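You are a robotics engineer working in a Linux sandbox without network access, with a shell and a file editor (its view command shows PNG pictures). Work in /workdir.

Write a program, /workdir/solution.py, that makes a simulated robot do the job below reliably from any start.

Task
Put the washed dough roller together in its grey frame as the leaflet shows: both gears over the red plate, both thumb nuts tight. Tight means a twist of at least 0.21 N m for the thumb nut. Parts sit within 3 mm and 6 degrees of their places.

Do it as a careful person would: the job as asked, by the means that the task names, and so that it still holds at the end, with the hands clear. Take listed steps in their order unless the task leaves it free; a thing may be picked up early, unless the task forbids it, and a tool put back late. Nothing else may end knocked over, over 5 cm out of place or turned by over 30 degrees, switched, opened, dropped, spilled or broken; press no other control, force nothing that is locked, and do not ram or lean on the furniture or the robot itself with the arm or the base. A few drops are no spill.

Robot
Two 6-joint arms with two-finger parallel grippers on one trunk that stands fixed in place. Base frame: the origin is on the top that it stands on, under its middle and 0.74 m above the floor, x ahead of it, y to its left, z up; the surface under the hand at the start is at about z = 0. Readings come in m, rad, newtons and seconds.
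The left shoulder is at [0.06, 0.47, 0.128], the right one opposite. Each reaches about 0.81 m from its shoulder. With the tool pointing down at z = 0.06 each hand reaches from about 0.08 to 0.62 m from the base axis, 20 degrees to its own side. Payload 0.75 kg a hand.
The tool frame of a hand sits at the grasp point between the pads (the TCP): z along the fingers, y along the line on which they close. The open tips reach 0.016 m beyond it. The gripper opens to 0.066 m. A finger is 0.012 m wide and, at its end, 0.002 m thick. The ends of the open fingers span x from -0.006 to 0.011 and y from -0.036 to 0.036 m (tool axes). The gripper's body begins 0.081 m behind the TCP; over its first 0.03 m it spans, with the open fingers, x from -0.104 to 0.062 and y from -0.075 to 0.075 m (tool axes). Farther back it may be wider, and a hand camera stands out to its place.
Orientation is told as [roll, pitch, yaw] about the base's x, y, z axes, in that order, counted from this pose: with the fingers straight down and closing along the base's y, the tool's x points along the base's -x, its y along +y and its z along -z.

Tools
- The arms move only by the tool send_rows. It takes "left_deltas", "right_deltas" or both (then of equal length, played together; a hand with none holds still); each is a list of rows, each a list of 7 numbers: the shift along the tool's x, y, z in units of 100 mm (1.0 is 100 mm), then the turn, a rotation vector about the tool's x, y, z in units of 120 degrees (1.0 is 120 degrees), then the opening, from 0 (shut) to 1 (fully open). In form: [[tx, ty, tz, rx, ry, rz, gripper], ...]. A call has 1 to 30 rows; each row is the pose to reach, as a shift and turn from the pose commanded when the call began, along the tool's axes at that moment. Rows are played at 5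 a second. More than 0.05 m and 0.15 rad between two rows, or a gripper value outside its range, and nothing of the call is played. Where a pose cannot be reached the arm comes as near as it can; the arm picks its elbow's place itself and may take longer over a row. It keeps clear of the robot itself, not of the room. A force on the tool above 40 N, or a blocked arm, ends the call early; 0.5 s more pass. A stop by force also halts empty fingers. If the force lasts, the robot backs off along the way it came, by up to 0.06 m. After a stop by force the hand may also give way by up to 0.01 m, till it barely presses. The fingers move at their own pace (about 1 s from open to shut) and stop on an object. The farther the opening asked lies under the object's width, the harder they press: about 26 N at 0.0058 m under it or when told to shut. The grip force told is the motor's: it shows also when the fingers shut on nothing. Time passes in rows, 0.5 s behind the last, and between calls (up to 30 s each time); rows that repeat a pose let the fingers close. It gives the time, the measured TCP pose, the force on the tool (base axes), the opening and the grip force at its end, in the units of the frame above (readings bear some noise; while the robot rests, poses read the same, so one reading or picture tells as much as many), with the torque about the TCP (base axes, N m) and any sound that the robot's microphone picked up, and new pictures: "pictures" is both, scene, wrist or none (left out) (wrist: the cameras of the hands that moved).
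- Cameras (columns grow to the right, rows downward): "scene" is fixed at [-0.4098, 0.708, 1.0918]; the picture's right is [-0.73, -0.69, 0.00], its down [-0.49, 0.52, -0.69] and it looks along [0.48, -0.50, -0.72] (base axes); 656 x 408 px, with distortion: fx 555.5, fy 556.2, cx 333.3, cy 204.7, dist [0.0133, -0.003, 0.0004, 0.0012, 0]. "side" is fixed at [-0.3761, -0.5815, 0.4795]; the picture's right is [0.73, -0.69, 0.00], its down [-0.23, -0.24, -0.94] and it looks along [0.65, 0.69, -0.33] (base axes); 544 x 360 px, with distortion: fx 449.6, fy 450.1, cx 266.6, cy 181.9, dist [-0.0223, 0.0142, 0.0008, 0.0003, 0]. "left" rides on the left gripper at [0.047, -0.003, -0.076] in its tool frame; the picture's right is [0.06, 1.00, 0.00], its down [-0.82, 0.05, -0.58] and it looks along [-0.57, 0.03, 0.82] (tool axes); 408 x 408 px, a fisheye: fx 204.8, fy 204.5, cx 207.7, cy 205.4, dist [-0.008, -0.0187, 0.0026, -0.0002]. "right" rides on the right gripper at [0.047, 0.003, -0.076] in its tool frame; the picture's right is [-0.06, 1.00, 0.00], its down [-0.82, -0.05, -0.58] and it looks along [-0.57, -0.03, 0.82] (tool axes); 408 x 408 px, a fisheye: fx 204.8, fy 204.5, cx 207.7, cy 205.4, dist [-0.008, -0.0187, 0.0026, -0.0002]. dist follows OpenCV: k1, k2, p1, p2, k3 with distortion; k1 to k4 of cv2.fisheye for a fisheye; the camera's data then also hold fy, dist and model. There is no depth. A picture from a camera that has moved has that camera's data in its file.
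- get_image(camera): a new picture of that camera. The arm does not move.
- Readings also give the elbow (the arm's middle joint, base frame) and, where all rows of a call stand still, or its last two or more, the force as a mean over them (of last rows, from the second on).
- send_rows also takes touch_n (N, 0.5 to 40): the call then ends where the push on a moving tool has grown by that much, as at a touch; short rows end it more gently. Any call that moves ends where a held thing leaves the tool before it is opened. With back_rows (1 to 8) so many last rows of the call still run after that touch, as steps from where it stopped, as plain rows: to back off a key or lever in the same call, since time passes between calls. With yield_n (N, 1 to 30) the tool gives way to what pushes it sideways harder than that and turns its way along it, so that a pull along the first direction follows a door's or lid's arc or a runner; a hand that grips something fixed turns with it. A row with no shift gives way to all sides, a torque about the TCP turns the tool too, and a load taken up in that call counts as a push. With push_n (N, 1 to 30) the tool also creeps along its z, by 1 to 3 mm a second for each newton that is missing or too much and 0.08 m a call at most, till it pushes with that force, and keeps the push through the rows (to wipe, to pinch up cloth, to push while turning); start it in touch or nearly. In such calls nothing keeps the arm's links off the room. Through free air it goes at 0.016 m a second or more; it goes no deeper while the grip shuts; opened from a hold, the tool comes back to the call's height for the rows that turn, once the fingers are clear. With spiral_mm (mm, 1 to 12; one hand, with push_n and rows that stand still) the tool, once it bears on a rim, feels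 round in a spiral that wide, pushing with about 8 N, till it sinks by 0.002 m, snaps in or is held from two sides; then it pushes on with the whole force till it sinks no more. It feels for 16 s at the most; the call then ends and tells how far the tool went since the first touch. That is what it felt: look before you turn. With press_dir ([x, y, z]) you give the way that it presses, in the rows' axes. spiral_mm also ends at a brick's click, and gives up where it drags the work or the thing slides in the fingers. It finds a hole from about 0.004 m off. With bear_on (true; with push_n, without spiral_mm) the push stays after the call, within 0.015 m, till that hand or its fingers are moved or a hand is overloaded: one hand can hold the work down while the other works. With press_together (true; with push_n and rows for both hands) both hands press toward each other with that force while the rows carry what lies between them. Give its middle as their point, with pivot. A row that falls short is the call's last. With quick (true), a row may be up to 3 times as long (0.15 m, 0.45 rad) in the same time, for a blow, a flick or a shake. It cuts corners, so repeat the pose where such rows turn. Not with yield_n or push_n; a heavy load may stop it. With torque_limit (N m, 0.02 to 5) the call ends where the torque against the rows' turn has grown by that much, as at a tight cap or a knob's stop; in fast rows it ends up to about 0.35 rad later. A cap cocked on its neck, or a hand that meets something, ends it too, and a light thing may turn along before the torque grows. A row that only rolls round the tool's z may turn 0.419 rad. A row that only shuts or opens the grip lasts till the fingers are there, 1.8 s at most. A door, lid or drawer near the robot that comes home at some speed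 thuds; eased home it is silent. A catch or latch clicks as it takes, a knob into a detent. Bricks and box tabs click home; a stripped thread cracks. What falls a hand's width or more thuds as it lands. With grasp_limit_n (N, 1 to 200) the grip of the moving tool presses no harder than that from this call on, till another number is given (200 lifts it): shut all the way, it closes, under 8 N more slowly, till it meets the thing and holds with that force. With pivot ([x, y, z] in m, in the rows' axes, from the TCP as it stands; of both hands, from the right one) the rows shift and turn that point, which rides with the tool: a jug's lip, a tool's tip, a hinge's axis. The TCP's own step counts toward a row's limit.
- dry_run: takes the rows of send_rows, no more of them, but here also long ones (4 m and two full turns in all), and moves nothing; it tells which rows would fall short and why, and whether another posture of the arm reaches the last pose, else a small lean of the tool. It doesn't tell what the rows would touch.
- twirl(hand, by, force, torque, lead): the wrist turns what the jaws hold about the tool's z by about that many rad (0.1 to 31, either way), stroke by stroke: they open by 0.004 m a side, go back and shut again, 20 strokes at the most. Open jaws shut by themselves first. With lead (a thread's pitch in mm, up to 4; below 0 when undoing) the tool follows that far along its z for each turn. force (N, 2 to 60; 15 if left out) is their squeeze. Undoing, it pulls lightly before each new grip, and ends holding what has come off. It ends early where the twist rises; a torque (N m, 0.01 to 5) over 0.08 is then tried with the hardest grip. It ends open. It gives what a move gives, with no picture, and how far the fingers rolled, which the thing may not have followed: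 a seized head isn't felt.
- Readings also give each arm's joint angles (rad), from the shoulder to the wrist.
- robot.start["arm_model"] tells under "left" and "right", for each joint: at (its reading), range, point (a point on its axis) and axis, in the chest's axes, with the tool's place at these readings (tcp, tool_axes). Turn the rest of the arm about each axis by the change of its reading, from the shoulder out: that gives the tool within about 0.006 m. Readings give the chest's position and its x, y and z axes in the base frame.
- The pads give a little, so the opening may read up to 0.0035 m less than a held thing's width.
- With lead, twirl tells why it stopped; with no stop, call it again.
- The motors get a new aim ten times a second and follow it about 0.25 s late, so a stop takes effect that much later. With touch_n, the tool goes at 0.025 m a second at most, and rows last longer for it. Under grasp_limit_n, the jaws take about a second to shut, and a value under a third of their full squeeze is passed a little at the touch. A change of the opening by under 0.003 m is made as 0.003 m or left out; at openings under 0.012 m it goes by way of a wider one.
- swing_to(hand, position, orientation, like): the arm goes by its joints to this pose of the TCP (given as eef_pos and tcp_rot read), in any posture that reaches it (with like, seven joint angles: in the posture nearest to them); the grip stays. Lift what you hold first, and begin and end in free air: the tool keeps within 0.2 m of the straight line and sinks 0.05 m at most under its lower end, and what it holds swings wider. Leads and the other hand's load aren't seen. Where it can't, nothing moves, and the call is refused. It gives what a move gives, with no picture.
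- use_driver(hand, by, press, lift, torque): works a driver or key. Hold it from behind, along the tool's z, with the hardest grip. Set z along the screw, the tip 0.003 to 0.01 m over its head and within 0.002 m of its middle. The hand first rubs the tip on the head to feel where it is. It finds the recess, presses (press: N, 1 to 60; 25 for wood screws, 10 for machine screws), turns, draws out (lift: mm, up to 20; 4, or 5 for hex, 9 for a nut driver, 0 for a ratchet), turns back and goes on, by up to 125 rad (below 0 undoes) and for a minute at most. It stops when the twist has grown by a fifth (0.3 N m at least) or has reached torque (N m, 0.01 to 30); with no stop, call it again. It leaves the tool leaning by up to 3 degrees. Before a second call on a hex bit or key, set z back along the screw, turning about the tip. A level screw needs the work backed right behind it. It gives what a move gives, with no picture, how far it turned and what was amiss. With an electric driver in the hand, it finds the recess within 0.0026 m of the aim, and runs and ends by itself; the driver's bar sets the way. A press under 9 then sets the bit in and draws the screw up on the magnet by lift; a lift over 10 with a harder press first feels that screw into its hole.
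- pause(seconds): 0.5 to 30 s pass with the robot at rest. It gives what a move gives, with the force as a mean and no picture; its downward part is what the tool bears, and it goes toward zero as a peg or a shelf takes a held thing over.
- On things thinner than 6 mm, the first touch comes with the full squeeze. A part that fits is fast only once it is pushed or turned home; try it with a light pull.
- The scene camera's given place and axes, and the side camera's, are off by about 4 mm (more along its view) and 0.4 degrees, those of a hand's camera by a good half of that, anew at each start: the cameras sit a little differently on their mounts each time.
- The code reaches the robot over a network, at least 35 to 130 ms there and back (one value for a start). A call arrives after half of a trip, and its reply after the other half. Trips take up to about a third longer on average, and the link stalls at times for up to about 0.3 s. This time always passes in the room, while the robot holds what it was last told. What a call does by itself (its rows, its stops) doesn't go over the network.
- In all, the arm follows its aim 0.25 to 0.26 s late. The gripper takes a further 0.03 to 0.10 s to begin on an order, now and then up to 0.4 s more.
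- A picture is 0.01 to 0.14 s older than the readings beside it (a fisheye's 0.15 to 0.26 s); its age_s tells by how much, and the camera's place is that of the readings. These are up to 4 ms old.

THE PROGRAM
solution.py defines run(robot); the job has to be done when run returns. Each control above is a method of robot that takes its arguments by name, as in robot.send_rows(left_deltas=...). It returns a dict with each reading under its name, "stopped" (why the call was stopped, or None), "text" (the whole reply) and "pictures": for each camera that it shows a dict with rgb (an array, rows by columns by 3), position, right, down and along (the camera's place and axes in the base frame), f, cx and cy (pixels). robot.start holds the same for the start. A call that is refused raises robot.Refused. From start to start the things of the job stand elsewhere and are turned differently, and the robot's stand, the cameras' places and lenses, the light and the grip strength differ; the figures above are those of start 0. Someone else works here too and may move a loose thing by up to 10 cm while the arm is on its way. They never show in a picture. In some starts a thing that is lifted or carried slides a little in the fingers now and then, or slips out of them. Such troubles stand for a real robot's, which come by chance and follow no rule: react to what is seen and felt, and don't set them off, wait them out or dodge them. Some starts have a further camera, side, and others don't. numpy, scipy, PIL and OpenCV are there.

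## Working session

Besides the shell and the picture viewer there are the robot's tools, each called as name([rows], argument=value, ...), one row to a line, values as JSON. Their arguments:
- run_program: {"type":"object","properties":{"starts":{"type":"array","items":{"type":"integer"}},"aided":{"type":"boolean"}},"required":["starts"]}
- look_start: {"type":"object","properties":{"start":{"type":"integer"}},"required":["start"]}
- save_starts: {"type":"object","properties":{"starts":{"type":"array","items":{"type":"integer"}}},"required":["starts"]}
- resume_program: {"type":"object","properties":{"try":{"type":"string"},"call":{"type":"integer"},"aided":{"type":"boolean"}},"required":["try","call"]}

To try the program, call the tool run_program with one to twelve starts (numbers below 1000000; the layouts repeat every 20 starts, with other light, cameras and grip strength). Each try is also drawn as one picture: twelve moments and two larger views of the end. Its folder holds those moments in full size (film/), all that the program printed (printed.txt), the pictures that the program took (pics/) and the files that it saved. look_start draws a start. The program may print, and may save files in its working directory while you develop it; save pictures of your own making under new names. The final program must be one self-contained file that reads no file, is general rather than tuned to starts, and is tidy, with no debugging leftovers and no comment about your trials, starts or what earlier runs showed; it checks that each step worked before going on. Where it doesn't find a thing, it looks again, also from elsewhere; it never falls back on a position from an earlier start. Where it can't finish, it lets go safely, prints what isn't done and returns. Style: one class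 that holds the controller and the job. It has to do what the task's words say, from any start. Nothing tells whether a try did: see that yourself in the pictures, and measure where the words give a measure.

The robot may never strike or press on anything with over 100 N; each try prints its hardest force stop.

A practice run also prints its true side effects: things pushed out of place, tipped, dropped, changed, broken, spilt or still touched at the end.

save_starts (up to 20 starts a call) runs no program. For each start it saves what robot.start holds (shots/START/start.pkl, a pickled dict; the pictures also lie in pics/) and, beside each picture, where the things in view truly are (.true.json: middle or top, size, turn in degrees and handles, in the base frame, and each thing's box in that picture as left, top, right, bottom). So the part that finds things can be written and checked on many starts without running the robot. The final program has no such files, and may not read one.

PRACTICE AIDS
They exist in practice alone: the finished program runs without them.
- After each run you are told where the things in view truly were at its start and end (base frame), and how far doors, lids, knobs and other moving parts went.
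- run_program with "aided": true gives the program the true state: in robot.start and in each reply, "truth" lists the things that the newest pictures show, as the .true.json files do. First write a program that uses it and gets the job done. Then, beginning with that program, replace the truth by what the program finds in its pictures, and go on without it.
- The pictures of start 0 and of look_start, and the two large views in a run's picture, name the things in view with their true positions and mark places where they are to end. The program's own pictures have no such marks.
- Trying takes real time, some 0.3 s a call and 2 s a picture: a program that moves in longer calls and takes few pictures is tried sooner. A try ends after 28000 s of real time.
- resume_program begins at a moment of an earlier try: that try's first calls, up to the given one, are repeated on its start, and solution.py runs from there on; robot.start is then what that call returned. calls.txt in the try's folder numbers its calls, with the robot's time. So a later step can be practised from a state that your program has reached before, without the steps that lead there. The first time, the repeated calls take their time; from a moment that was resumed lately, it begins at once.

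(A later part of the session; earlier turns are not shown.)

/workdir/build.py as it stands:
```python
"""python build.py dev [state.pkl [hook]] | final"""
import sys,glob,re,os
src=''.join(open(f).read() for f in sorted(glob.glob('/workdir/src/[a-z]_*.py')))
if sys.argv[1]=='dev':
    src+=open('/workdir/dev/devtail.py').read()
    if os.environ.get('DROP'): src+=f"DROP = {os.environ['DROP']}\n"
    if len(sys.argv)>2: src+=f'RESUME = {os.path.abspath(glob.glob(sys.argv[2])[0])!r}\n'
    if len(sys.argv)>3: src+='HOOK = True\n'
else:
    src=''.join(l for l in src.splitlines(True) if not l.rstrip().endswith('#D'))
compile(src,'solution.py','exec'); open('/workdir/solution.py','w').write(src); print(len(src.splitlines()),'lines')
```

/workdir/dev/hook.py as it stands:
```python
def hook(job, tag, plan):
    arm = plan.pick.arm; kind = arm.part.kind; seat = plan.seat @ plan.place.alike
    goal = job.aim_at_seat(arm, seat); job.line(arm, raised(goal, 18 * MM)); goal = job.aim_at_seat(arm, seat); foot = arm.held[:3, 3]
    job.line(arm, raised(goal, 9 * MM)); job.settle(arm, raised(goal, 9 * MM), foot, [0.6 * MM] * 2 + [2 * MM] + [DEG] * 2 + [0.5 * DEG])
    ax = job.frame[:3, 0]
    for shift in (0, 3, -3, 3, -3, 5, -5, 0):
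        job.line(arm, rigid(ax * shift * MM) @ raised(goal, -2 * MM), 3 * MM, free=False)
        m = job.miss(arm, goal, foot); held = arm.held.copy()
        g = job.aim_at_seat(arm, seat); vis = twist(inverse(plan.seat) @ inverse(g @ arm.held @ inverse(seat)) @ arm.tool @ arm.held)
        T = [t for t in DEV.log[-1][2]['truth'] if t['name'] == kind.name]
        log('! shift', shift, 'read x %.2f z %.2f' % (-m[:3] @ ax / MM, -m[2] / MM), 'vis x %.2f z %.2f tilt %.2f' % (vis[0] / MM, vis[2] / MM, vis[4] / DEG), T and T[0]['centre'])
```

```bash
cd /workdir && cat src/h_act.py
```

```text
    # ------------------------------------------------------------ picking up and putting down

    def see_held(self, arm, view, hiders):
        """Measures how the part lies in the hand, where it may have slid."""
        kind, pinch = arm.part.kind, arm.tool @ rigid(PINCH)
        pose = arm.tool @ arm.held
        found = match(view, kind, pose, HELD_SLACK, hiders, pinch, spreads=(3, 2.5, 2, 1.5, 1.2, 1, 0.8, 0.8))
        slides = [about(pinch, rigid([x * MM, 0, z * MM], Y * tilt * DEG)) @ pose
                  for x in range(-9, 10, 3) for z in range(-3, 16, 3) for tilt in range(-36, 37, 6)]
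        unslid = found
        for count, (_, guess, _) in enumerate(rank(view, kind.shape, slides, hiders, blur=2, alike=True)[:20]):
            if count == 3 and found is unslid and found.quality > 0.65:
                break
            other = match(view, kind, guess, HELD_SLACK, hiders, pinch, spreads=(4, 3, 2, 1.5, 1.2, 1, 0.8, 0.8))
            if other.quality > max(found.quality, unslid.quality + 0.04):
                found = other
        found.motion = found.pose @ inverse(pose)  #D
        log('  held', round(found.quality, 2), round(found.filled, 2), round(found.shown, 2), twist(inverse(pinch) @ found.motion @ pinch) / ([MM] * 3 + [DEG] * 3), 'w', arm.width / MM)  #D
        snap('held', view, [(kind.shape, found.pose)])  #D
        if found.quality > 0.45:
            arm.held = inverse(arm.tool) @ found.pose
        return found.quality > 0.45

    def grip(self, part, way, pose, path):
        """Comes in on a part at a pose by a path of shifts, and shuts the jaws on it. Tells whether they hold it."""
        arm, grasp = way.arm, way.grasp
        goal = pose @ way.alike @ grasp.tool
        arm.grip = min(1.0, (grasp.width + way.room) / FULL_OPENING)
        if all(self.line(arm, rigid(shift) @ goal) for shift in [0.8 * path[-1] + 0.2 * path[-2], *path[-2::-1]]):
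            self.settle(arm, goal, PINCH, [1.5 * MM] * 2 + [1.2 * MM] + [1.5 * DEG] * 3, 5)
        if norm(self.miss(arm, goal, PINCH)[:3]) < 5 * MM:
            self.set_jaws(arm, 0)
            log('  gripped', arm.width / MM, self.miss(arm, goal, PINCH) / ([MM] * 3 + [DEG] * 3))  #D
            if 0.5 * grasp.width < arm.width and -6 * MM < arm.width - grasp.width < 3 * MM:
                self.unlist(part)
                shift = (inverse(arm.tool) @ goal)[:3, 3] * [1, 0, 1]
                arm.part, arm.grasp, arm.held = part, grasp, rigid(shift) @ inverse(grasp.tool)
                return True
            self.set_jaws(arm, max(arm.width, grasp.width) + way.room)
        log('! no grip', self.miss(arm, goal, PINCH) / ([MM] * 3 + [DEG] * 3))  #D
        self.back_out(arm, path, free=False)
        return False

    def back_out(self, arm, path, free=True):
        start = arm.tool
        for shift in path[1:]:
            self.line(arm, rigid(shift) @ start, free=free)

    def close_look(self, part, way):
        """Goes over a part and tells its pose as seen from there; None if the grasp doesn't suit it any more."""
        arm, opening = way.arm, min(way.grasp.width + way.room, FULL_OPENING)
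        arm.grip = 1.0
        for _ in range(3):
            expected = part.pose
            self.travel(arm, rigid(way.path[-1]) @ expected @ way.alike @ way.grasp.tool)
            if part.aloft:
                return self.frame_in(self.look(arm), self.scenery()) @ inverse(self.frame) @ part.pose
            pose = self.notice(self.look(arm), 0.26, part)
            log('  close look', round(part.score, 2), twist(inverse(expected) @ part.pose) / ([MM] * 3 + [DEG] * 3), 'z', pose is not None and round((pose - part.pose)[2, 3] / MM, 1))  #D
            tool = part.pose @ way.alike @ way.grasp.tool
            if pose is None or strain(arm, tool) + crowding(tool, opening, self.obstacles(part)) == np.inf:
                return None
            if norm((pose - expected)[:3, 3]) < 5 * MM:
                break
        return pose

    def pick_up(self, part, way):
        """Grips a part and lifts it. One that slides to the fingertips is put back."""
        arm, pose = way.arm, self.close_look(part, way)
        if pose is None or not self.grip(part, way, pose, way.path):
            if part.aloft:
                self.unlist(part)
            return False
        self.back_out(arm, way.path, free=not part.aloft)
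        self.see_held(arm, self.look(arm), self.scenery())
        if (arm.held @ way.grasp.tool)[2, 3] > 6 * MM and not part.aloft and slant(part.kind, part.pose) < 0.2:
            log('! put back')  #D
            self.set_down(arm, part.pose @ way.alike)
            return False
        return True

    def let_go(self, arm, room, path):
        """Opens the jaws a little and draws the hand away."""
        part, arm.part = arm.part, None
        self.set_jaws(arm, arm.width + room + 2 * MM)
        self.back_out(arm, path)
        return part

    def set_down(self, arm, pose):
        """Stands the held part on the table."""
        self.travel(arm, raised(pose @ inverse(arm.held), LOOK_HEIGHT))
        self.see_held(arm, self.look(arm), self.scenery())
        goal = pose @ inverse(arm.held)
        self.line(arm, raised(goal, 8 * MM))
        self.line(arm, raised(goal, -5 * MM), 3 * MM, free=False)
        log('  set down', self.miss(arm, goal, PINCH) / ([MM] * 3 + [DEG] * 3))  #D
        if self.height(arm, goal) > 8 * MM:
            self.barred.append((arm.part.kind.body, pose))
            self.line(arm, raised(arm.tool, LOOK_HEIGHT))
            return self.put_aside(arm)
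        part = arm.part
        part.pose, part.span, part.aloft = arm.tool @ arm.held, 0.3, False
        path = self.way_out(part, arm.tool, arm.width + JAW_ROOM, LOOK_HEIGHT, self.obstacles(), False)
        self.let_go(arm, JAW_ROOM, path or straight_up())
        part.pose = pose
        if part.kind.handwheel is not None or pose[2, 2] < 0.9:
            self.tumbled.add(part.kind.name)
        return self.loose.append(part)

    def can_set_down(self, arm, pose, most=np.inf):
        tool = pose @ inverse(arm.held)
        return strain(arm, raised(tool, LOOK_HEIGHT)) + crowding(tool, arm.width + JAW_ROOM, self.obstacles()) < most

    def put_aside(self, arm):
        """Stands the held part on any free spot that the hand can reach as it holds it."""
        kind = arm.part.kind
        for poses in itertools.islice(self.free_spots(arm.part, kind.rests), 30):
            for pose in (pose @ alike for pose in poses for alike in kind.alike):
                if self.can_set_down(arm, pose, 15):
                    return self.set_down(arm, pose)
        raise RuntimeError('there is no room to put the %s down' % kind.name)

    # ------------------------------------------------------------ setting in

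    def frame_in(self, view, hiders):
        """The frame's pose as a picture shows it."""
        found = self.fit_frame(view, self.frame, [thing for thing in hiders if thing[0] is not FRAME])
        log('  frame', round(found.quality, 2), round(found.shown, 2), twist(inverse(self.frame) @ found.pose) / ([MM] * 3 + [DEG] * 3))  #D
        return found.pose if found.quality > 0.45 else self.frame

    def aim_at_seat(self, arm, seat):
        """The tool pose that seats the held part, from one picture of both the part and the frame."""
        view = self.look(arm)
        self.see_held(arm, view, self.fixtures())
        frame = self.frame_in(view, self.scenery() + [(arm.part.kind.body, arm.tool @ arm.held)])
        snap('seat', view, [(FRAME, frame), (arm.part.kind.shape, arm.tool @ arm.held)], self.scenery())  #D
        return frame @ seat @ inverse(arm.held)

    def height(self, arm, goal):
        """How far the held part is above its seat."""
        return -self.miss(arm, goal, arm.held[:3, 3])[2]

    def can_seat(self, arm, seat):
        """Whether the hand can take the part to its seat the way that the part now lies in it."""
        part, goal = arm.part, self.frame @ seat @ inverse(arm.held)
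        lowest = raised(goal, part.way.drop + 2 * MM)
        cost = strain(arm, lowest) + strain(arm, raised(goal, part.kind.entry + 6 * MM))
        return cost + crowding(lowest, arm.width + 4 * MM, self.fixtures() + self.bounds()) < np.inf

    def enter(self, arm, seat):
        """Brings the held part into the mouth of its seat. Returns the seating tool pose, or None."""
        kind = arm.part.kind
        for offset in OFFERS:
            goal = self.aim_at_seat(arm, seat)
            offered = rigid(self.frame[:3, :2] @ offset * MM) @ goal
            above = raised(offered, kind.entry + 4 * MM)
            if not self.can_seat(arm, seat) or not self.line(arm, above):
                break
            self.settle(arm, above, arm.held[:3, 3], [0.6 * MM] * 2 + [2 * MM] + [DEG] * 2 + [0.5 * DEG])
            if norm(self.miss(arm, above, arm.held[:3, 3])[:2]) > 4 * MM:
                break
            self.line(arm, raised(offered, max(kind.entry - 12 * MM, -2 * MM)), 3 * MM, free=False)
            log('  entered', self.miss(arm, goal, arm.held[:3, 3]) / ([MM] * 3 + [DEG] * 3), 'entry', kind.entry / MM)  #D
            if self.height(arm, goal) < (kind.entry - 5 * MM if kind.handwheel is None else kind.entry + 2 * MM):
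                return goal
            self.line(arm, raised(goal, kind.entry + 12 * MM), free=False)
        return None

    def press(self, arm, goal, shift):
        """Presses the held part down and sweeps it along the rollers. Returns how far along it has got."""
        def along():
            return -self.miss(arm, goal, arm.held[:3, 3])[:3] @ self.frame[:3, 0]

        sweep = np.linspace(along(), shift, int(abs(shift - along()) / MM) + 2)
        self.follow(arm, [joints_for(arm, rigid(self.frame[:3, 0] * way) @ raised(goal, -3 * MM), arm.q[5])
                          for way in sweep], free=False)
        log('  pressed', round(shift / MM, 1), self.miss(arm, goal, arm.held[:3, 3]) / ([MM] * 3 + [DEG] * 3), 'F', self.frame[:3, 0] @ arm.force)  #D
        return along()

    def bed_roller(self, arm, goal):
        """Sweeps the held roller until it is caught between its blocks, and eases it to the middle of its play."""
        ends, way = [], -1
        while len(ends) < 3 or len(ends) < 7 and abs(ends[-1] - ends[-2]) > 3.4 * MM:
            for reach in (3.5, 5, 7):
                end = self.press(arm, goal, way * reach * MM)
                if abs(self.frame[:3, 0] @ arm.force) > 28:
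                    break
            ends.append(end)
            way = -way
        middle, level = np.mean(ends[-2:]), raised(goal, self.height(arm, goal) + 1.5 * MM)
        for lead in np.arange(-0.5, 6, 0.5) * MM:
            if way * (self.press(arm, level, middle + way * lead) - middle) > -0.3 * MM:
                break

    def lower(self, arm, goal, seat, drop):
        """Takes the held part down its guides, a block leaning away from the roller's collar."""
        outward = np.sign(seat[0, 3])
        if arm.part.kind.entry > 0.02:
            lean = rigid(self.frame[:3, 0] * outward * 1.5 * MM)
            self.line(arm, lean @ raised(goal, max(drop, 9 * MM)), 8 * MM, free=False)
        for shift in (1.5 * outward, 3, -3) * (not drop):
            self.press(arm, goal, shift * MM)
            if self.height(arm, goal) < 1.6 * MM:
                break

    def wind_back(self, arm, goal):
        """Lets go of the nut, rolls the wrist back to its limit and grips the nut again."""
        goal = goal @ turn(Z, JOINT_LOW[5] - joints_for(arm, goal)[5])
        self.set_jaws(arm, arm.grasp.width + JAW_ROOM)
        astray = norm(self.miss(arm, goal, np.zeros(3))[:2]) > 3 * MM or arm.tool[:3, 2] @ goal[:3, 2] < np.cos(3 * DEG)
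        if astray:
            self.line(arm, raised(arm.tool, 20 * MM), free=False)
            self.line(arm, raised(goal, 20 * MM) @ turn(Z, arm.q[5] - JOINT_LOW[5]))
        self.send(arm, [arm.aim + (JOINT_LOW[5] - arm.aim[5]) * ROLL], 0.4)
        if astray:
            self.line(arm, goal)
        self.settle(arm, goal, np.zeros(3), [0.8 * MM] * 2 + [1.3 * MM] + [DEG] * 2 + [5 * DEG], 4)
        self.set_jaws(arm, 0)

    def screw_down(self, arm, goal):
        """Runs the held nut down its stud stroke by stroke, and notes the twist that it took."""
        nut, height = arm.part, self.height(arm, goal)
        arm.part, nut.twist, rise, strained = None, 0.0, 0.0, 0.0
        slide = arm.held @ arm.grasp.tool
        goal, arm.held = goal @ slide, inverse(arm.grasp.tool)
        if norm(slide[:2, 3]) > 1.5 * MM or angle_of(slide) > 3 * DEG:
            self.wind_back(arm, raised(goal, height))
        while nut.twist < TWIST and strained < 3 and height > -5 * MM:
            if arm.aim[5] > JOINT_HIGH[5] - 0.01 or arm.width < 0.7 * arm.grasp.width or not arm.aim_known:
                self.wind_back(arm, raised(goal, max(height, 0)))
            step = min(JOINT_HIGH[5] - arm.aim[5], 0.06 if rise > 0.05 else 0.3 if height < 3.5 * MM else 1.5)
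            if not self.send(arm, [arm.aim + step * ROLL], 0.3) or arm.width < 0.7 * arm.grasp.width:
                strained += 1
                continue
            height -= step * nut.kind.pitch / (2 * np.pi)
            rise = arm.torque - np.median(arm.idle_torques or arm.torque)
            if rise < 0.05:
                arm.idle_torques.append(arm.torque)
            else: log('  rise', round(rise, 3), 'h', round(height / MM, 2), 'w', arm.width / MM, 'q', round(arm.q[5], 2))  #D
            nut.twist, strained = max(nut.twist, rise), strained + step * (rise > 0.12)
        log('  screwed', round(nut.twist, 3), 'base', round(np.median(arm.idle_torques), 3), 'h', round(height / MM, 2), 'strained', round(strained, 2))  #D
        arm.part = nut

    def work_home(self, arm, goal):
        """Takes the part that has entered its seat all the way in. Tells whether it felt like that."""
        part = arm.part
        if part.kind.pitch:
            self.screw_down(arm, goal)
            return True
        if part.kind.handwheel is not None:
            self.bed_roller(arm, goal)
        else:
            self.lower(arm, goal, part.seat, part.way.drop)
        log('  seated', self.miss(arm, goal, arm.held[:3, 3]) / ([MM] * 3 + [DEG] * 3))  #D
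        return self.height(arm, goal) < part.way.drop + 9 * MM

    def leave_seated(self, arm):
        part = self.let_go(arm, arm.part.way.room, straight_up(arm.part.kind.hover - arm.part.way.drop))
        part.pose = self.frame @ part.seat
        self.seated.append(part)

    def rework(self, part, offset):
        """Grips a part again where it sits in the frame, and works it home once more."""
        way, arm = part.way, part.way.arm
        log('! rework', part.kind.name)  #D
        if offset[2, 3] >= way.drop - 3 * MM:
            self.travel(arm, raised(part.pose @ way.alike @ way.grasp.tool, part.kind.hover))
            seat = self.frame_in(self.look(arm), self.scenery()) @ part.seat
            if self.grip(part, way, seat @ offset, straight_up(part.kind.hover - offset[2, 3])):
                self.work_home(arm, seat @ way.alike @ inverse(arm.held))
                self.leave_seated(arm)

    def measure_seated(self, part):
        """The offset of a part from its seat, as up to three views show it; None if it isn't near there."""
        kind, offsets = part.kind, []
        for arm, tool in self.vantages(part, part.way.arm)[:6:2]:
            arm.grip = 1.0
            self.travel(arm, tool)
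            view = self.look(arm)
            frame = self.frame_in(view, self.scenery())
            seat = frame @ part.seat
            hiders = [(shape, frame @ inverse(self.frame) @ pose) for shape, pose in self.scenery(part)]
            ranking = rank(view, kind.shape, [raised(seat, z * MM) for z in range(2, 40, 2)], hiders, alike=True)
            found = max((match(view, kind, pose, SEATED_SLACK, hiders) for _, pose, _ in [(0, seat, 0)] + ranking[:2]),
                        key=lambda found: found.score)
            log('  check', kind.name, round(found.quality, 2), round(found.filled, 2), round(found.score, 2), round(found.shown, 2), twist(inverse(seat) @ found.pose) / ([MM] * 3 + [DEG] * 3))  #D
            snap('check', view, [(kind.shape, found.pose)], hiders)  #D
            if found.score > 0.4 and found.quality > 0.55:
                offsets.append(twist(inverse(seat) @ found.pose))
                if is_home(offsets[-1], 0.75):
                    return offsets[-1]
        return np.median(offsets, 0) if offsets else None

    def confirm(self, part):
        """Sees that a part is home. If reworking doesn't get it there, it counts as loose again."""
        for attempt in range(3):
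            offset = self.measure_seated(part)
            if offset is None:
                self.tumbled.add(part.kind.name)
                log('! absent', part.kind.name)  #D
                return self.unlist(part)
            if is_home(offset) and (not part.kind.pitch or part.twist > TIGHT + TWIST_DOUBT):
                return None
            rollers = [other for other in self.seated if other.kind.handwheel is not None]
            if attempt == 0 and rollers and part.kind is STEPS[2 * len(rollers)] and 3 * MM < offset[2] < 8 * MM:
                self.rework(rollers[-1], np.eye(4))
            elif attempt < 2:
                self.rework(part, rigid(offset[:3], offset[3:]))
        log('! not home', part.kind.name)  #D
        if part.kind.pitch:
            raise RuntimeError('a thumb nut would not tighten in its place')
        self.unlist(part)
        part.pose, part.span, part.aloft = part.pose @ rigid(offset[:3], offset[3:]), 0.0, True
        return self.loose.append(part)

    def set_in(self, arm, plan):
        """Brings the held part into its seat, lets go and checks it."""
        part, seat, goal = arm.part, plan.seat @ plan.place.alike, None
        part.seat, part.way = plan.seat, plan.place
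        if self.can_seat(arm, seat):
            self.travel(arm, raised(self.frame @ seat @ inverse(arm.held), part.kind.hover))
            checkpoint(self, 'set_in', plan)  #D
            if part.kind.handwheel is not None:
                self.line(arm, raised(self.aim_at_seat(arm, seat), part.kind.entry + 12 * MM))
            goal = self.enter(arm, seat)
        if goal is not None:
            if self.work_home(arm, goal):
                self.leave_seated(arm)
                return self.confirm(part)
            self.line(arm, raised(goal, part.kind.hover), free=False)
        log('! put aside', goal is None, self.can_seat(arm, seat))  #D
        return self.put_aside(arm)

    # ------------------------------------------------------------ the job

    def move(self, plan):
        """Carries out one planned move."""
        arm = plan.pick.arm
        if not self.pick_up(plan.part, plan.pick):
            return
        if plan.spot is None:
            self.set_in(arm, plan)
        elif self.can_set_down(arm, plan.spot @ plan.place.alike):
            self.set_down(arm, plan.spot @ plan.place.alike)
        else:
            self.put_aside(arm)

    def follow_slip(self):
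        """Finds the part that has slipped out of a hand."""
        arm = next(arm for arm in self.arms if arm.part)
        kind = arm.part.kind
        log('SLIP', kind.name, (arm.tool @ arm.held)[:3, 3] / MM)  #D
        checkpoint(self, 'slip', None)  #D
        self.tumbled.add(kind.name)
        arm.part, arm.grip, self.shaken = None, 1.0, True
        self.line(arm, raised(arm.tool, 0.02))
        self.notice(self.look(arm))
        if sum(part.kind is kind and part.score > SURE_MATCH for part in self.loose) < self.wanting(kind):
            self.search(kind)

    def review(self):
        """Checks again the seated parts that a knock could have shifted: the chutes and the topmost ones."""
        names, self.shaken = [CHUTE.name] + [part.kind.name for part in self.seated[-1:]], False
        for part in [part for part in self.seated if part.kind.name in names and not part.kind.pitch]:
            self.confirm(part)

    def advance(self, kind):
        """Makes the next move with a part of a kind, after searching for one if need be."""
        checkpoint(self, 'plan', None)  #D
        for search in range(3):
            plan = self.plan(kind)
            if plan:
                return self.move(plan)
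            if search < 2:
                self.search(kind)
                self.tumbled.add(kind.name)
            if not self.wanting(kind):
                return None
        raise RuntimeError('no %s was found that a hand can take' % kind.name)

    def to_do(self):
        return [kind for kind in STEPS if self.wanting(kind)]

    def assemble(self):
        for _ in range(MOST_MOVES):
            try:
                if (self.shaken or not self.to_do()) and not any(part.aloft for part in self.loose):
                    self.review()
                if not self.to_do():
                    return
                self.advance(self.to_do()[0])
            except InterruptedError:
                self.follow_slip()
        raise RuntimeError('the parts would not go in')

    def withdraw(self):
        """Puts down whatever is still held and takes both hands away."""
        for arm in self.arms:
            if arm.part:
                with suppress(RuntimeError, InterruptedError, self.robot.Refused):
                    self.put_aside(arm)
            with suppress(InterruptedError, self.robot.Refused):
                arm.part, arm.grip = None, 1.0
                self.park(arm)

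    def run(self):
        try:
            self.survey()
            self.assemble()
        except (RuntimeError, self.robot.Refused) as error:
            print('Not done: %s. Still to set in: %s.' % (error, ', '.join(kind.name for kind in self.to_do())))
            log('GIVE UP', error)  #D
        self.withdraw()


def run(robot):
    Assembler(robot).run()
```

```bash
cd /workdir && python build.py final && grep -n "#D\|log(\|snap(\|note(\|checkpoint" solution.py | head; awk 'length>120' solution.py | wc -l; cat dev/devtail.py; cat dev/sum.py; ls runs/019_start5 | head -20
```

```text
2024 lines
0


# ================================================================ DEV ONLY
import pickle, time, traceback, re, os, sys, ctypes, glob
np.set_printoptions(suppress=True, precision=1, linewidth=200, sign=' ')
for _l in glob.glob(os.path.dirname(np.__file__) + '/../*.libs/*openblas*'):
    for _n in ('scipy_openblas_set_num_threads64_', 'scipy_openblas_set_num_threads', 'openblas_set_num_threads64_', 'openblas_set_num_threads'):
        try: getattr(ctypes.CDLL(_l), _n)(1)
        except Exception: pass
DEV = Bunch(calls=0, notes=[], snaps=[], out=None, pic=None, t0=time.process_time(), truth=None, log=[], npic=0, clock=0)
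_SHAPES = {id(FRAME): 'FRAME', id(LEAFLET): 'LEAFLET', id(LEAFLET_STAND): 'LEAFLET_STAND', id(REST): 'REST'}
for _i, _k in enumerate(STEPS):
    _SHAPES[id(_k.body)] = f'STEPS[{_i}].body'; _SHAPES[id(_k.shape)] = f'STEPS[{_i}].shape'
def log(*a):
    s = ' '.join(('%.1f' % x) if isinstance(x, float) and abs(x) > 1 else str(x) for x in a)
    s = re.sub(r'np\.float\d\d\(([^)]*)\)', r'\1', s); s = re.sub(r'(?<=\S)  +', ' ', s).replace('array', '')
    if DEV.out: DEV.out.write(f'{DEV.calls:3d} p{DEV.npic:<3d}{s}\n'); DEV.out.flush()
    else: print(s)
def notes(text): return ' | '.join(l for l in text.split('\n') if not re.match(r'(clock|left_|right_|chest|stops so far|(left|right) joints allow)', l))[:600]
def note(tag, **k): DEV.notes.append(dict(k, tag=tag, call=DEV.calls))
def snap(tag, view, things, hiders=(), back=0):
    enc = lambda L: [(_SHAPES[id(s)], p) for s, p in L]
    DEV.snaps.append(dict(tag=tag, call=DEV.calls, pic=DEV.npic + back, pose=view.pose, fingers=[p for s, p in view.fingers], things=enc(things), hiders=enc(hiders)))
def _ids():
    d = {}
    for i, k in enumerate(STEPS):
        d[id(k)] = f'STEPS[{i}]'
        for j, s in enumerate(k.seats): d[id(s)] = f'STEPS[{i}].seats[{j}]'
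    return d
def checkpoint(job, tag, extra):
    if not DEV.out: return
    ids = _ids()
    with open(f'state_{DEV.calls}_{tag}.pkl', 'wb') as f:
        p = pickle.Pickler(f); p.persistent_id = lambda o: ids.get(id(o))
        p.dump(({k: v for k, v in vars(job).items() if k != 'robot'}, tag, extra))
    log('CHECKPOINT', tag, 'cpu %.0f clock %.0f' % (time.process_time() - DEV.t0, DEV.clock))
def restore(path, robot=None):
    with open(path, 'rb') as f:
        u = pickle.Unpickler(f); u.persistent_load = lambda s: eval(s); state, tag, extra = u.load()
    job = Assembler.__new__(Assembler); job.shrouded = job.shaken = False; vars(job).update(state); job.robot = robot
    for p in job.loose + job.seated: vars(p).setdefault('aloft', p.span == 0)
    return job, tag, extra
def report_survey(job):
    log('frame', twist(job.frame) * 1e3, 'rms', np.sqrt((job.cal_residual ** 2).mean(1)))
    for a in job.arms: log('errors', a.name, a.errors * 1e3)
    for p in sorted(job.loose, key=lambda p: p.kind.name):
        m = apply(p.pose, p.kind.shape.centre); e = ''
        T = [t for t in DEV.truth.values() if t['name'] == p.kind.name]
        if T: e = min((m - t['centre'] for t in T), key=norm) / MM
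        log('  loose', p.kind.name, m / MM, round(p.score, 2), round(p.span, 2), e)
class Proxy:
    def __init__(s, r): s.r = r; s.start = r.start; s.Refused = r.Refused; DEV.truth = {}; s.keep('start', {}, r.start)
    def keep(s, name, k, r):
        for t in r.get('truth') or []: DEV.truth[t['name'], tuple(np.round(t['centre'], 2))] = t
        DEV.clock = r.get('clock', DEV.clock)
        pics = {c: dict(p, rgb=cv2.imencode('.png', np.asarray(p['rgb']))[1]) for c, p in (r.get('pictures') or {}).items()}
        if name == 'get_image': DEV.npic += 1
        DEV.log.append((name, k, dict(r, pictures=pics)))
        n = notes(r.get('text', ''))
        if n and name not in ('get_image', 'start') and not r.get('stopped') and DEV.out: log('   >', name, n)
    def __getattr__(s, name):
        def call(**k):
            DEV.calls += 1
            r = getattr(s.r, name)(**k); s.keep(name, k, r); return r
        return call
RESUME = None
DROP = 0
_set_in = Assembler.set_in
def _dropping(job, arm, plan):
    if not hasattr(DEV, 'rng'): DEV.rng = np.random.default_rng(int(abs(job.frame[0, 3]) * 1e7)); DEV.dropped = set()
    key = arm.part.kind.name, job.wanting(arm.part.kind)
    if DROP and key not in DEV.dropped:
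        DEV.dropped.add(key)
        if DEV.rng.random() < DROP:
            goal = raised(job.frame @ plan.seat @ plan.place.alike @ inverse(arm.held), arm.part.kind.hover)
            path = job.route(arm, joints_for(arm, goal))
            for other in job.arms:
                if other is not arm: job.park(other)
            path = [arm.q] + path; qs = [q for a, b in zip(path, path[1:]) for q in np.linspace(a, b, 20)]
            far = DEV.rng.uniform(0, 0.11)
            k = next(k for k, q in enumerate(qs) if norm((true_tool(arm, q) - goal)[:2, 3]) <= far + 0.001)
            job.follow(arm, qs[5:k:5] + [qs[k]])
            log('! DROP', arm.part.kind.name, apply(inverse(job.frame), (arm.tool @ arm.held)[:3, 3]) / MM)
            part, arm.part = arm.part, None; job.set_jaws(arm, arm.width + 0.02); arm.part = part
            raise InterruptedError('test')
    return _set_in(job, arm, plan)
Assembler.set_in = _dropping
def run(robot):
    DEV.out = open('log.txt', 'w'); robot = Proxy(robot)
    try:
        if RESUME:
            job, tag, extra = restore(RESUME, robot); DEV.calls = int(os.path.basename(RESUME).split('_')[1]); job.take_reading(robot.start)
            if os.path.exists('/workdir/dev/hook.py') and HOOK:
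                exec(open('/workdir/dev/hook.py').read(), globals()); hook(job, tag, extra); return
            job.shrouded = False
            if tag == 'slip': job.follow_slip()
            if tag == 'set_in':
                try: job.set_in(extra.pick.arm, extra)
                except InterruptedError: job.follow_slip()
        else: job = Assembler(robot)
        job.run()
    except Exception:
        log(traceback.format_exc()); print(traceback.format_exc()[-400:])
    finally:
        pickle.dump(dict(log=DEV.log, notes=DEV.notes, snaps=DEV.snaps), open('dev.pkl', 'wb'))
        print('calls', DEV.calls, 'pics', DEV.npic, 'cpu %.0f' % (time.process_time() - DEV.t0))
HOOK = False
"""short summary of the logs of a run: only the unusual lines"""
import sys,glob,re
import numpy as np
for f in sorted(glob.glob(f'/workdir/runs/{sys.argv[1]}*/log.txt')):
    out=[];last='';started=False
    for l in open(f):
        l=l.rstrip(); b=l[8:].strip(); keep=False
        nums=[float(x) for x in re.findall(r'-?\d+\.\d*(?:e-?\d+)?',b)]
        if b.startswith('PLAN'): started=True; last=' '.join(b.split()[1:3]); keep='room' in b
        elif re.match(r'SLIP|STOP|NO PLAN|>|Traceback|\w+Error|GIVE|!',b): keep=True
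        elif b.startswith('screwed'): keep=nums[0]<.29 or abs(nums[2])>2
        elif b.startswith('check'): keep=nums[2]<.4 or max(map(abs,nums[4:7]))>2.5
        elif b.startswith('unlist'): keep=started
        elif b.startswith('close look'): keep=max(map(abs,nums[1:3]))>7
        elif b.startswith('held'): keep=nums[0]<.6 or max(map(abs,nums[3:6]))>3.5 or max(map(abs,nums[6:9]))>4
        elif b.startswith('entered'): keep=-nums[2]>nums[6]-5 and 'roller' not in last or -nums[2]>4 and 'roller' in last
        elif b.startswith('seated') and 'lower' not in last and 'nut' not in last: keep=abs(nums[2])>(3.5 if 'roller' in last else 2)
        elif b.startswith('frame 0'): keep=nums[0]<.6
        if keep and not (out and out[-1][10:50]==l[10:50]) and 'joint 6 at' not in l: out.append(re.sub(r'(\d\.\d\d)\d+',r'\1',l)[:150]+('' if b.startswith('PLAN') else f' <{last}>'))
    print(f.split('/')[-2]); print('\n'.join(out[:int(sys.argv[2]) if len(sys.argv)>2 else 14]))
calls.txt
film.png
log.txt
printed.txt
solution.py
state_100_plan.pkl
state_1010_plan.pkl
state_1023_plan.pkl
state_1035_plan.pkl
state_1048_plan.pkl
state_1060_plan.pkl
state_1073_plan.pkl
state_1085_plan.pkl
state_1098_plan.pkl
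state_1110_plan.pkl
state_1122_plan.pkl
state_1134_plan.pkl
state_1147_plan.pkl
state_115_set_in.pkl
state_1160_plan.pkl
```

run_program(starts=[120,121,122,123])

```text
start 120: the program ran to its end; ended at 1211 s after 730 calls; force stops 0; side effects: none; picture: runs/020_start120/film.png
truly, at the start (base frame, m): lower bearing block middle [0.151, 0.135, 0.009], turned 105.0 degrees; lower bearing block middle [0.443, -0.132, 0.009], turned 74.0 degrees; middle bearing block middle [0.109, -0.023, 0.021], turned -29.0 degrees; middle bearing block middle [0.127, -0.113, 0.021], turned 94.0 degrees; upper bearing block middle [0.138, 0.071, 0.019], turned 54.0 degrees; upper bearing block middle [0.512, -0.27, 0.019], turned 116.0 degrees; handwheel roller middle [0.142, 0.269, 0.036], turned -76.0 degrees; plain roller middle [0.227, 0.299, 0.036], turned -76.0 degrees; dough chute middle [0.396, 0.149, 0.017], turned -129.0 degrees; dough chute middle [0.35, -0.195, 0.017], turned -93.0 degrees; bridge bar middle [0.412, -0.015, 0.006], turned -87.0 degrees; thumb nut middle [0.599, 0.288, 0.008], turned 32.0 degrees; thumb nut middle [0.188, -0.162, 0.008], turned 17.0 degrees; roller rest middle [0.181, 0.294, 0.02], turned -76.0 degrees; dough roller leaflet middle [0.577, 0.006, 0.133], turned -90.0 degrees
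truly, at the end (base frame, m): lower bearing block middle [0.27, 0.085, 0.039], turned -90.0 degrees; lower bearing block middle [0.27, -0.045, 0.039], turned 90.0 degrees; middle bearing block middle [0.271, 0.085, 0.069], turned -90.0 degrees; middle bearing block middle [0.27, -0.045, 0.069], turned -90.0 degrees; upper bearing block middle [0.27, 0.085, 0.108], turned -90.0 degrees; upper bearing block middle [0.27, -0.045, 0.108], turned 90.0 degrees; handwheel roller middle [0.271, 0.006, 0.048], turned -90.0 degrees; plain roller middle [0.271, 0.015, 0.089], turned -90.0 degrees; dough chute middle [0.217, 0.02, 0.063], turned 90.0 degrees; dough chute middle [0.323, 0.02, 0.063], turned 90.0 degrees; bridge bar middle [0.271, 0.021, 0.134], turned -90.0 degrees; thumb nut middle [0.243, 0.085, 0.148], turned -31.0 degrees; thumb nut middle [0.297, -0.045, 0.148], turned -162.0 degrees; roller rest middle [0.182, 0.294, 0.02], turned -76.0 degrees

start 121: the program ran to its end; ended at 1120 s after 676 calls; force stops 0; side effects: none; picture: runs/020_start121/film.png
truly, at the start (base frame, m): lower bearing block middle [0.429, -0.408, 0.009], turned 68.0 degrees; lower bearing block middle [0.437, -0.259, 0.009], turned -22.0 degrees; middle bearing block middle [0.213, 0.01, 0.021], turned -27.0 degrees; middle bearing block middle [0.158, -0.122, 0.021], turned 82.0 degrees; upper bearing block middle [0.203, -0.24, 0.019], turned -141.0 degrees; upper bearing block middle [0.373, -0.267, 0.019], turned 29.0 degrees; handwheel roller middle [0.32, 0.164, 0.036], turned -91.0 degrees; plain roller middle [0.41, 0.17, 0.036], turned -92.0 degrees; dough chute middle [0.52, 0.22, 0.017], turned 25.0 degrees; dough chute middle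 [0.336, -0.372, 0.017], turned 3.0 degrees; bridge bar middle [0.453, -0.03, 0.006], turned -86.0 degrees; thumb nut middle [0.654, 0.224, 0.008], turned -63.0 degrees; thumb nut middle [0.24, -0.344, 0.008], turned 150.0 degrees; roller rest middle [0.365, 0.177, 0.02], turned -91.0 degrees
truly, at the end (base frame, m): lower bearing block middle [0.32, -0.145, 0.039], turned -90.0 degrees; lower bearing block middle [0.32, -0.015, 0.039], turned 90.0 degrees; middle bearing block middle [0.32, -0.015, 0.069], turned 90.0 degrees; middle bearing block middle [0.32, -0.145, 0.069], turned 90.0 degrees; upper bearing block middle [0.32, -0.015, 0.108], turned -90.0 degrees; upper bearing block middle [0.32, -0.145, 0.108], turned 90.0 degrees; handwheel roller middle [0.32, -0.095, 0.048], turned -90.0 degrees; plain roller middle [0.321, -0.086, 0.089], turned -90.0 degrees; dough chute middle [0.267, -0.08, 0.063], turned 90.0 degrees; dough chute middle [0.373, -0.08, 0.063], turned -90.0 degrees; bridge bar middle [0.32, -0.079, 0.134], turned -90.0 degrees; thumb nut middle [0.293, -0.015, 0.148], turned 146.0 degrees; thumb nut middle [0.347, -0.145, 0.148], turned -25.0 degrees; roller rest middle [0.364, 0.177, 0.02], turned -92.0 degrees

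start 122: the program ran to its end; ended at 1272 s after 736 calls; force stops 0; side effects: none; picture: runs/020_start122/film.png
truly, at the start (base frame, m): lower bearing block middle [0.352, -0.111, 0.009], turned 27.0 degrees; lower bearing block middle [0.245, -0.1, 0.009], turned -8.0 degrees; middle bearing block middle [0.088, -0.039, 0.021], turned -107.0 degrees; middle bearing block middle [0.411, -0.106, 0.021], turned -154.0 degrees; upper bearing block middle [0.266, -0.247, 0.019], turned -35.0 degrees; upper bearing block middle [0.358, -0.189, 0.019], turned -81.0 degrees; handwheel roller middle [0.215, 0.35, 0.036], turned -93.0 degrees; plain roller middle [0.305, 0.354, 0.036], turned -93.0 degrees; dough chute middle [0.439, 0.259, 0.017], turned 62.0 degrees; dough chute middle [0.485, -0.132, 0.017], turned -96.0 degrees; bridge bar middle [0.468, 0.103, 0.006], turned 87.0 degrees; thumb nut middle [0.585, 0.378, 0.008], turned 162.0 degrees; thumb nut middle [0.431, -0.032, 0.008], turned 71.0 degrees; roller rest middle [0.259, 0.362, 0.02], turned -93.0 degrees; dough roller leaflet middle [0.631, 0.064, 0.133], turned -90.0 degrees
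truly, at the end (base frame, m): lower bearing block middle [0.32, 0.005, 0.039], turned 90.0 degrees; lower bearing block middle [0.32, 0.135, 0.039], turned -90.0 degrees; middle bearing block middle [0.321, 0.135, 0.069], turned -90.0 degrees; middle bearing block middle [0.32, 0.005, 0.069], turned 90.0 degrees; upper bearing block middle [0.32, 0.005, 0.108], turned 90.0 degrees; upper bearing block middle [0.32, 0.135, 0.108], turned -90.0 degrees; handwheel roller middle [0.32, 0.056, 0.048], turned -90.0 degrees; plain roller middle [0.321, 0.063, 0.089], turned -90.0 degrees; dough chute middle [0.373, 0.07, 0.063], turned -90.0 degrees; dough chute middle [0.267, 0.07, 0.063], turned -90.0 degrees; bridge bar middle [0.321, 0.069, 0.134], turned -90.0 degrees; thumb nut middle [0.293, 0.135, 0.148], turned 155.0 degrees; thumb nut middle [0.347, 0.005, 0.148], turned 34.0 degrees; roller rest middle [0.262, 0.362, 0.02], turned -93.0 degrees

start 123: the program ran to its end; ended at 1189 s after 711 calls; force stops 0; side effects: none; picture: runs/020_start123/film.png
truly, at the start (base frame, m): lower bearing block middle [0.313, -0.215, 0.009], turned 159.0 degrees; lower bearing block middle [0.277, -0.104, 0.009], turned 33.0 degrees; middle bearing block middle [0.166, -0.255, 0.021], turned 127.0 degrees; middle bearing block middle [0.465, -0.201, 0.021], turned -140.0 degrees; upper bearing block middle [0.031, -0.115, 0.019], turned 81.0 degrees; upper bearing block middle [0.44, -0.324, 0.019], turned -35.0 degrees; handwheel roller middle [0.245, 0.337, 0.036], turned -86.0 degrees; plain roller middle [0.334, 0.352, 0.036], turned -86.0 degrees; dough chute middle [0.54, 0.402, 0.017], turned 51.0 degrees; dough chute middle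 [0.366, -0.122, 0.017], turned -94.0 degrees; bridge bar middle [0.356, 0.033, 0.006], turned -95.0 degrees; thumb nut middle [0.057, 0.344, 0.008], turned -13.0 degrees; thumb nut middle [0.247, -0.235, 0.008], turned 80.0 degrees; roller rest middle [0.288, 0.355, 0.02], turned -86.0 degrees; dough roller leaflet middle [0.523, 0.071, 0.133], turned -88.0 degrees
truly, at the end (base frame, m): lower bearing block middle [0.22, 0.005, 0.039], turned 90.0 degrees; lower bearing block middle [0.22, 0.135, 0.039], turned -90.0 degrees; middle bearing block middle [0.22, 0.005, 0.069], turned -90.0 degrees; middle bearing block middle [0.22, 0.135, 0.069], turned -90.0 degrees; upper bearing block middle [0.22, 0.135, 0.108], turned 90.0 degrees; upper bearing block middle [0.22, 0.005, 0.108], turned -90.0 degrees; handwheel roller middle [0.22, 0.055, 0.048], turned -90.0 degrees; plain roller middle [0.22, 0.063, 0.089], turned -90.0 degrees; dough chute middle [0.273, 0.07, 0.063], turned -90.0 degrees; dough chute middle [0.167, 0.07, 0.063], turned -90.0 degrees; bridge bar middle [0.221, 0.069, 0.134], turned -90.0 degrees; thumb nut middle [0.193, 0.135, 0.148], turned -148.0 degrees; thumb nut middle [0.247, 0.005, 0.148], turned -119.0 degrees; roller rest middle [0.288, 0.355, 0.02], turned -86.0 degrees
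```

```bash
cd /workdir && cp solution.py dev/final_020.py && for s in 5 9 17; do echo == $s; ls -la runs/019_start$s/dev.pkl 2>&1 | cut -c1-80; awk '/DROP thumb/{f=1} f' runs/019_start$s/log.txt | grep -v "frame 0\|settle\|CHECKPOINT\|joint 6" | cut -c1-190 | head -34; done
```

```text
== 5
ls: cannot access 'runs/019_start5/dev.pkl': No such file or directory
696 p111! DROP thumb nut [-103.4 -6.3 225.1]
698 p111   > send_rows heard: thud
698 p111SLIP thumb nut [ 309.5 23.6 221.3]
703 p113  check dough chute 0.78 0.97 0.78 1.0 [-0.9 -0. 0.2 -0. -0. 0. ]
707 p114  check dough chute 0.69 0.96 0.69 0.95 [ 0.1 -0. -0. -0. -0.1 -0.7]
707 p114PLAN thumb nut left from [ 56. -16.7 15. ] to [-65. -27.] via (([ 140., 0.]), ([ 0., 0., 1.])) cost 16.3=1.8+12.2+0.0 tilt 50 drop 0.0
710 p115  close look 0.66 [ 0. 1.6 20.5 -177.5 0. 0. ] z -2.1
710 p115PLAN thumb nut right from [ 76.5 -18.5 15. ] to [-65. -27.] via (([144. , -66.9]), ([-1., 0., 0.])) cost 4.3=3.6+0.7+0.0 tilt 30 drop 0.0
715 p116  close look 0.72 [ 0. 2.9 0.6 3.8 -0. 0. ] z -2.0
720 p116  gripped 27.2 [-0.4 1. 0.9 0.7 -0.6 -0. ]
722 p117  held 0.76 0.84 0.79 [ 0.1 1. -0.2 -0.1 0.1 0.4] w 27.2
724 p118  held 0.77 0.78 0.82 [ 0. 0.1 0.1 -0.3 -0.2 0.5] w 27.2
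726 p118  set down [ 0.1 -0.5 1.6 -0.5 -0. 0.2]
729 p118PLAN thumb nut right from [144. -66.9 15. ] to [-65. -27.] via (([ 96. , -106.9]), ([-1., 0., 0.])) cost 0.0=0.0+0.0+0.0 tilt 0 drop 0.0
732 p119  close look 0.74 [ 0. -0.7 0.6 1.4 0. 0. ] z -3.8
737 p119  gripped 26.9 [-0.1 1.3 0.6 0.6 -0.6 -0.1]
738 p119STOP send_rows stopped in row 6 (right hand): the held thing left the tool; the commanded pose is now the measured one at [135.8 -55.4 68. ] w 0.0
738 p119SLIP thumb nut [141.9 -65.7 57.1]
743 p121  check dough chute 0.8 0.96 0.8 1.0 [-0.9 0.1 0.2 0.1 0.1 -0. ]
747 p122  check dough chute 0.68 0.96 0.68 0.97 [ 0.4 -0.1 0. 0. -0.1 -0.2]
747 p122PLAN thumb nut right from [119.7 -25.2 -0. ] to [-65. -27.] via None cost 2.3=0.0+2.3+0.0 tilt 0 drop 0.0
752 p123  close look 0.76 [ 0.8 1.7 16. 180. 2.5 0. ] z -2.3
752 p123NO PLAN thumb nut 1 [2] [13]
762 p127PLAN thumb nut right from [208.6 -62.1 0. ] to [-65. -27.] via None cost 15.5=8.0+1.6+6.0 tilt 6 drop 0.0
765 p128  close look 0.77 [ 0.1 -0.4 16. 179.1 -17.6 -0. ] z -2.0
765 p128NO PLAN thumb nut 1 [0] [13]
775 p132PLAN thumb nut right from [207.8 -62.4 0. ] to [-65. -27.] via None cost 14.4=6.9+1.4+6.0 tilt 6 drop 0.0
777 p133  close look 0.74 [ 1.3 0.3 16. 179.4 14.5 0. ] z -1.5
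777 p133NO PLAN thumb nut 1 [0] [13]
787 p137PLAN thumb nut right from [209. -62.3 -0. ] to [-65. -27.] via None cost 15.5=8.0+1.6+6.0 tilt 6 drop 0.0
790 p138  close look 0.77 [ -0.2 -0.2 16. 179.4 15. 0. ] z -2.3
790 p138NO PLAN thumb nut 1 [0] [13]
800 p142NO PLAN thumb nut 1 [0] [13]
809 p146PLAN thumb nut right from [208.7 -62.1 0. ] to [-65. -27.] via None cost 15.9=8.5+1.4+6.0 tilt 6 drop 0.0
== 9
ls: cannot access 'runs/019_start9/dev.pkl': No such file or directory
705 p125! DROP thumb nut [ -56.7 -117.2 154.7]
707 p125   > send_rows heard: thud
707 p125SLIP thumb nut [ 151.4 78.1 154.7]
713 p127  check dough chute 0.74 0.96 0.74 1.0 [-0.7 -0.2 0.8 -0.7 -0.3 0. ]
717 p128  check dough chute 0.79 0.97 0.79 1.0 [ 0.2 -0.2 0.5 -0.2 0. 0.4]
717 p128PLAN thumb nut left from [ 176.6 43.4 0. ] to [-65. -27.] via (([ 100., 100.]), ([ 0., 0., 1.])) cost 9.5=8.2+0.3+0.0 tilt 20 drop 0.0
720 p129  close look 0.79 [-2.5 -0.5 0. 0. -0. 2.4] z -6.1
722 p130  close look 0.79 [ 0.5 0.3 -0. 0. -0. 13.4] z -5.1
722 p130PLAN thumb nut left from [ 174.5 43.3 0. ] to [-65. -27.] via (([ 100., 100.]), ([ 0., 0., 1.])) cost 5.2=3.5+0.7+0.0 tilt 30 drop 0.0
725 p131  close look 0.73 [ 2.3 -1.7 16. 180. 1.1 0. ] z -2.0
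725 p131NO PLAN thumb nut 1 [0] [7]
735 p135PLAN thumb nut left from [ 176.5 43.8 0. ] to [-65. -27.] via (([ 100., 100.]), ([ 0., 0., 1.])) cost 12.4=10.2+1.2+0.0 tilt 40 drop 0.0
738 p136  close look 0.79 [ 0.6 -1.8 16. 180. -3. -0. ] z -2.9
738 p136NO PLAN thumb nut 1 [0] [7]
748 p140PLAN thumb nut left from [ 176. 43.9 0. ] to [-65. -27.] via (([ 100., 100.]), ([ 0., 0., 1.])) cost 8.1=6.8+0.3+0.0 tilt 20 drop 0.0
750 p141  close look 0.78 [-1.8 -0.8 0. 0. -0. 13. ] z -5.8
750 p141PLAN thumb nut left from [ 174.2 43. 0. ] to [-65. -27.] via (([ 100., 100.]), ([ 0., 0., 1.])) cost 5.1=3.4+0.7+0.0 tilt 30 drop 0.0
753 p142  close look 0.7 [ 2.4 -1.3 16. 179.9 7.2 0. ] z -2.2
753 p142NO PLAN thumb nut 1 [0] [7]
763 p146PLAN thumb nut left from [ 176.3 43.7 0. ] to [-65. -27.] via (([ 100., 100.]), ([ 0., 0., 1.])) cost 9.2=7.8+0.3+0.0 tilt 20 drop 0.0
765 p147  close look 0.78 [ -2.1 -0.6 -0. 0. -0. -12.9] z -5.2
765 p147PLAN thumb nut left from [ 174.1 43.2 0. ] to [-65. -27.] via (([ 100., 100.]), ([ 0., 0., 1.])) cost 4.5=2.8+0.7+0.0 tilt 30 drop 0.0
768 p148  close look 0.68 [ 3.4 -0.2 16. 179.9 -7.1 -0. ] z -1.5
768 p148NO PLAN thumb nut 1 [0] [7]
778 p152PLAN thumb nut left from [ 176.7 44. 0. ] to [-65. -27.] via (([ 100., 100.]), ([ 0., 0., 1.])) cost 12.4=10.2+1.2+0.0 tilt 40 drop 0.0
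781 p153  close look 0.76 [ 0.4 -2. 16. 179.4 -15.1 -0. ] z -2.6
781 p153NO PLAN thumb nut 1 [0] [7]
791 p157PLAN thumb nut left from [ 176.7 43.4 0. ] to [-65. -27.] via (([ 100., 100.]), ([ 0., 0., 1.])) cost 11.4=9.2+1.2+0.0 tilt 40 drop 0.0
793 p158  close look 0.77 [-3.8 2.4 0. -0. 0. 2.1] z -5.5
795 p159  close look 0.78 [ -0.5 -0.1 -0. 0. 0. -15.2] z -5.5
797 p160  close look 0.77 [ 0.7 1.4 0. 0. 0. -12.3] z -5.4
804 p160! no grip [ 1.8 3.5 -8.9 0.8 0.1 0.1]
805 p160PLAN thumb nut left from [ 173. 46.5 0. ] to [-65. -27.] via (([ 100., 100.]), ([ 0., 0., 1.])) cost 4.7=2.5+1.2+0.0 tilt 40 drop 0.0
807 p161  close look 0.77 [-0.7 -2.1 0. -0. 0. 8.6] z -5.7
== 17
ls: cannot access 'runs/019_start17/dev.pkl': No such file or directory
543 p116! DROP thumb nut [-65. -28. 217.3]
545 p116   > send_rows heard: thud
545 p116SLIP thumb nut [ 245.2 37.8 217.7]
549 p118  check dough chute 0.7 0.96 0.7 0.98 [ 0.3 -0.4 0.2 -0.2 0. -0.8]
553 p119  check dough chute 0.79 0.96 0.79 1.0 [-0.9 -0.8 0.1 -0.1 0.1 0. ]
557 p120  check bridge bar 0.72 0.96 0.72 0.63 [-1.1 0.7 0.3 -0.3 -0.1 -0.1]
557 p120PLAN thumb nut right from [ 339.2 -316.3 0. ] to [ 65. 27.] via None cost 1.0=-0.0+1.0+0.0 tilt 0 drop 0.0
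561 p121  close look 0.81 [-0.5 0.4 0. 0. -0. -3.9] z 0.6
566 p121  gripped 29.0 [ 1.1 0.4 0.3 0.2 -0.5 0.2]
568 p122  held 0.79 0.9 0.86 [-0.5 -0.3 -0.7 -0.3 0.2 0.1] w 29.0
571 p123  held 0.77 0.94 0.86 [-0.2 -0. 0.1 0.1 0.3 0.1] w 29.0
574 p123  entered [ 0.4 0.2 -6.7 0. -0.1 -0. ] entry 16.0
716 p123  rise 0.213 h -0.82 w 29.0 q -0.55
717 p123  rise 0.134 h -0.84 w 29.0 q -0.49
719 p123  rise 0.302 h -0.91 w 27.0 q -0.14
719 p123  screwed 0.302 base 0.068 h -0.91 strained 0.66
724 p124  check thumb nut 0.79 0.83 0.79 0.9 [-0.3 -0.2 -0. -0.6 1.3 0. ]
724 p124PLAN thumb nut right from [ 186.8 -120.2 0. ] to [-65. -27.] via (([ 120., 60.]), ([ 0., 0., 1.])) cost 7.0=3.4+2.7+0.0 tilt 30 drop 0.0
727 p125  close look 0.74 [-5.3 -4.3 -0. -0. -0. 13.1] z -6.3
729 p126  close look 0.75 [-0.3 -1.6 -0. -0. -0. -0.4] z -6.7
731 p127  close look 0.77 [-0.3 -0.3 -0. -0. -0. 0.7] z -6.6
740 p127  gripped 27.0 [-0.8 -0.5 -3.3 0.3 0. 0.1]
742 p128  held 0.72 0.89 0.75 [-1.2 -0.3 -0.2 -0.3 -1.1 0.2] w 27.0
742 p128  route short by 7.2 ends [-2.3, 7.6] gap 9.6
744 p129  held 0.75 0.83 0.76 [ 0. 0.1 -0.2 0.1 -0.5 -0.1] w 27.0
746 p129  set down [-0.2 -0.5 6.1 -0.2 -0.1 0.2]
749 p129PLAN thumb nut left from [ 120. 60. 0.] to [-65. -27.] via None cost 1.0=0.0+1.0+0.0 tilt 0 drop 0.0
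754 p130  close look 0.74 [ 0.7 -2.8 16. 179.8 8.5 0. ] z -4.4
754 p130NO PLAN thumb nut 1 [2] [11]
758 p131PLAN thumb nut left from [ 120. 62.3 0. ] to [-65. -27.] via None cost 1.0=0.0+1.0+0.0 tilt 0 drop 0.0
760 p132  close look 0.74 [ 0.3 0.3 16. 179.7 -11.2 -0. ] z -1.9
760 p132NO PLAN thumb nut 1 [2] [11]
764 p133PLAN thumb nut left from [ 120.2 62.3 0. ] to [-65. -27.] via None cost 1.0=0.0+1.0+0.0 tilt 0 drop 0.0
766 p134  close look 0.69 [ 0.6 0.2 16. 179.9 -6.5 -0. ] z -3.4
```

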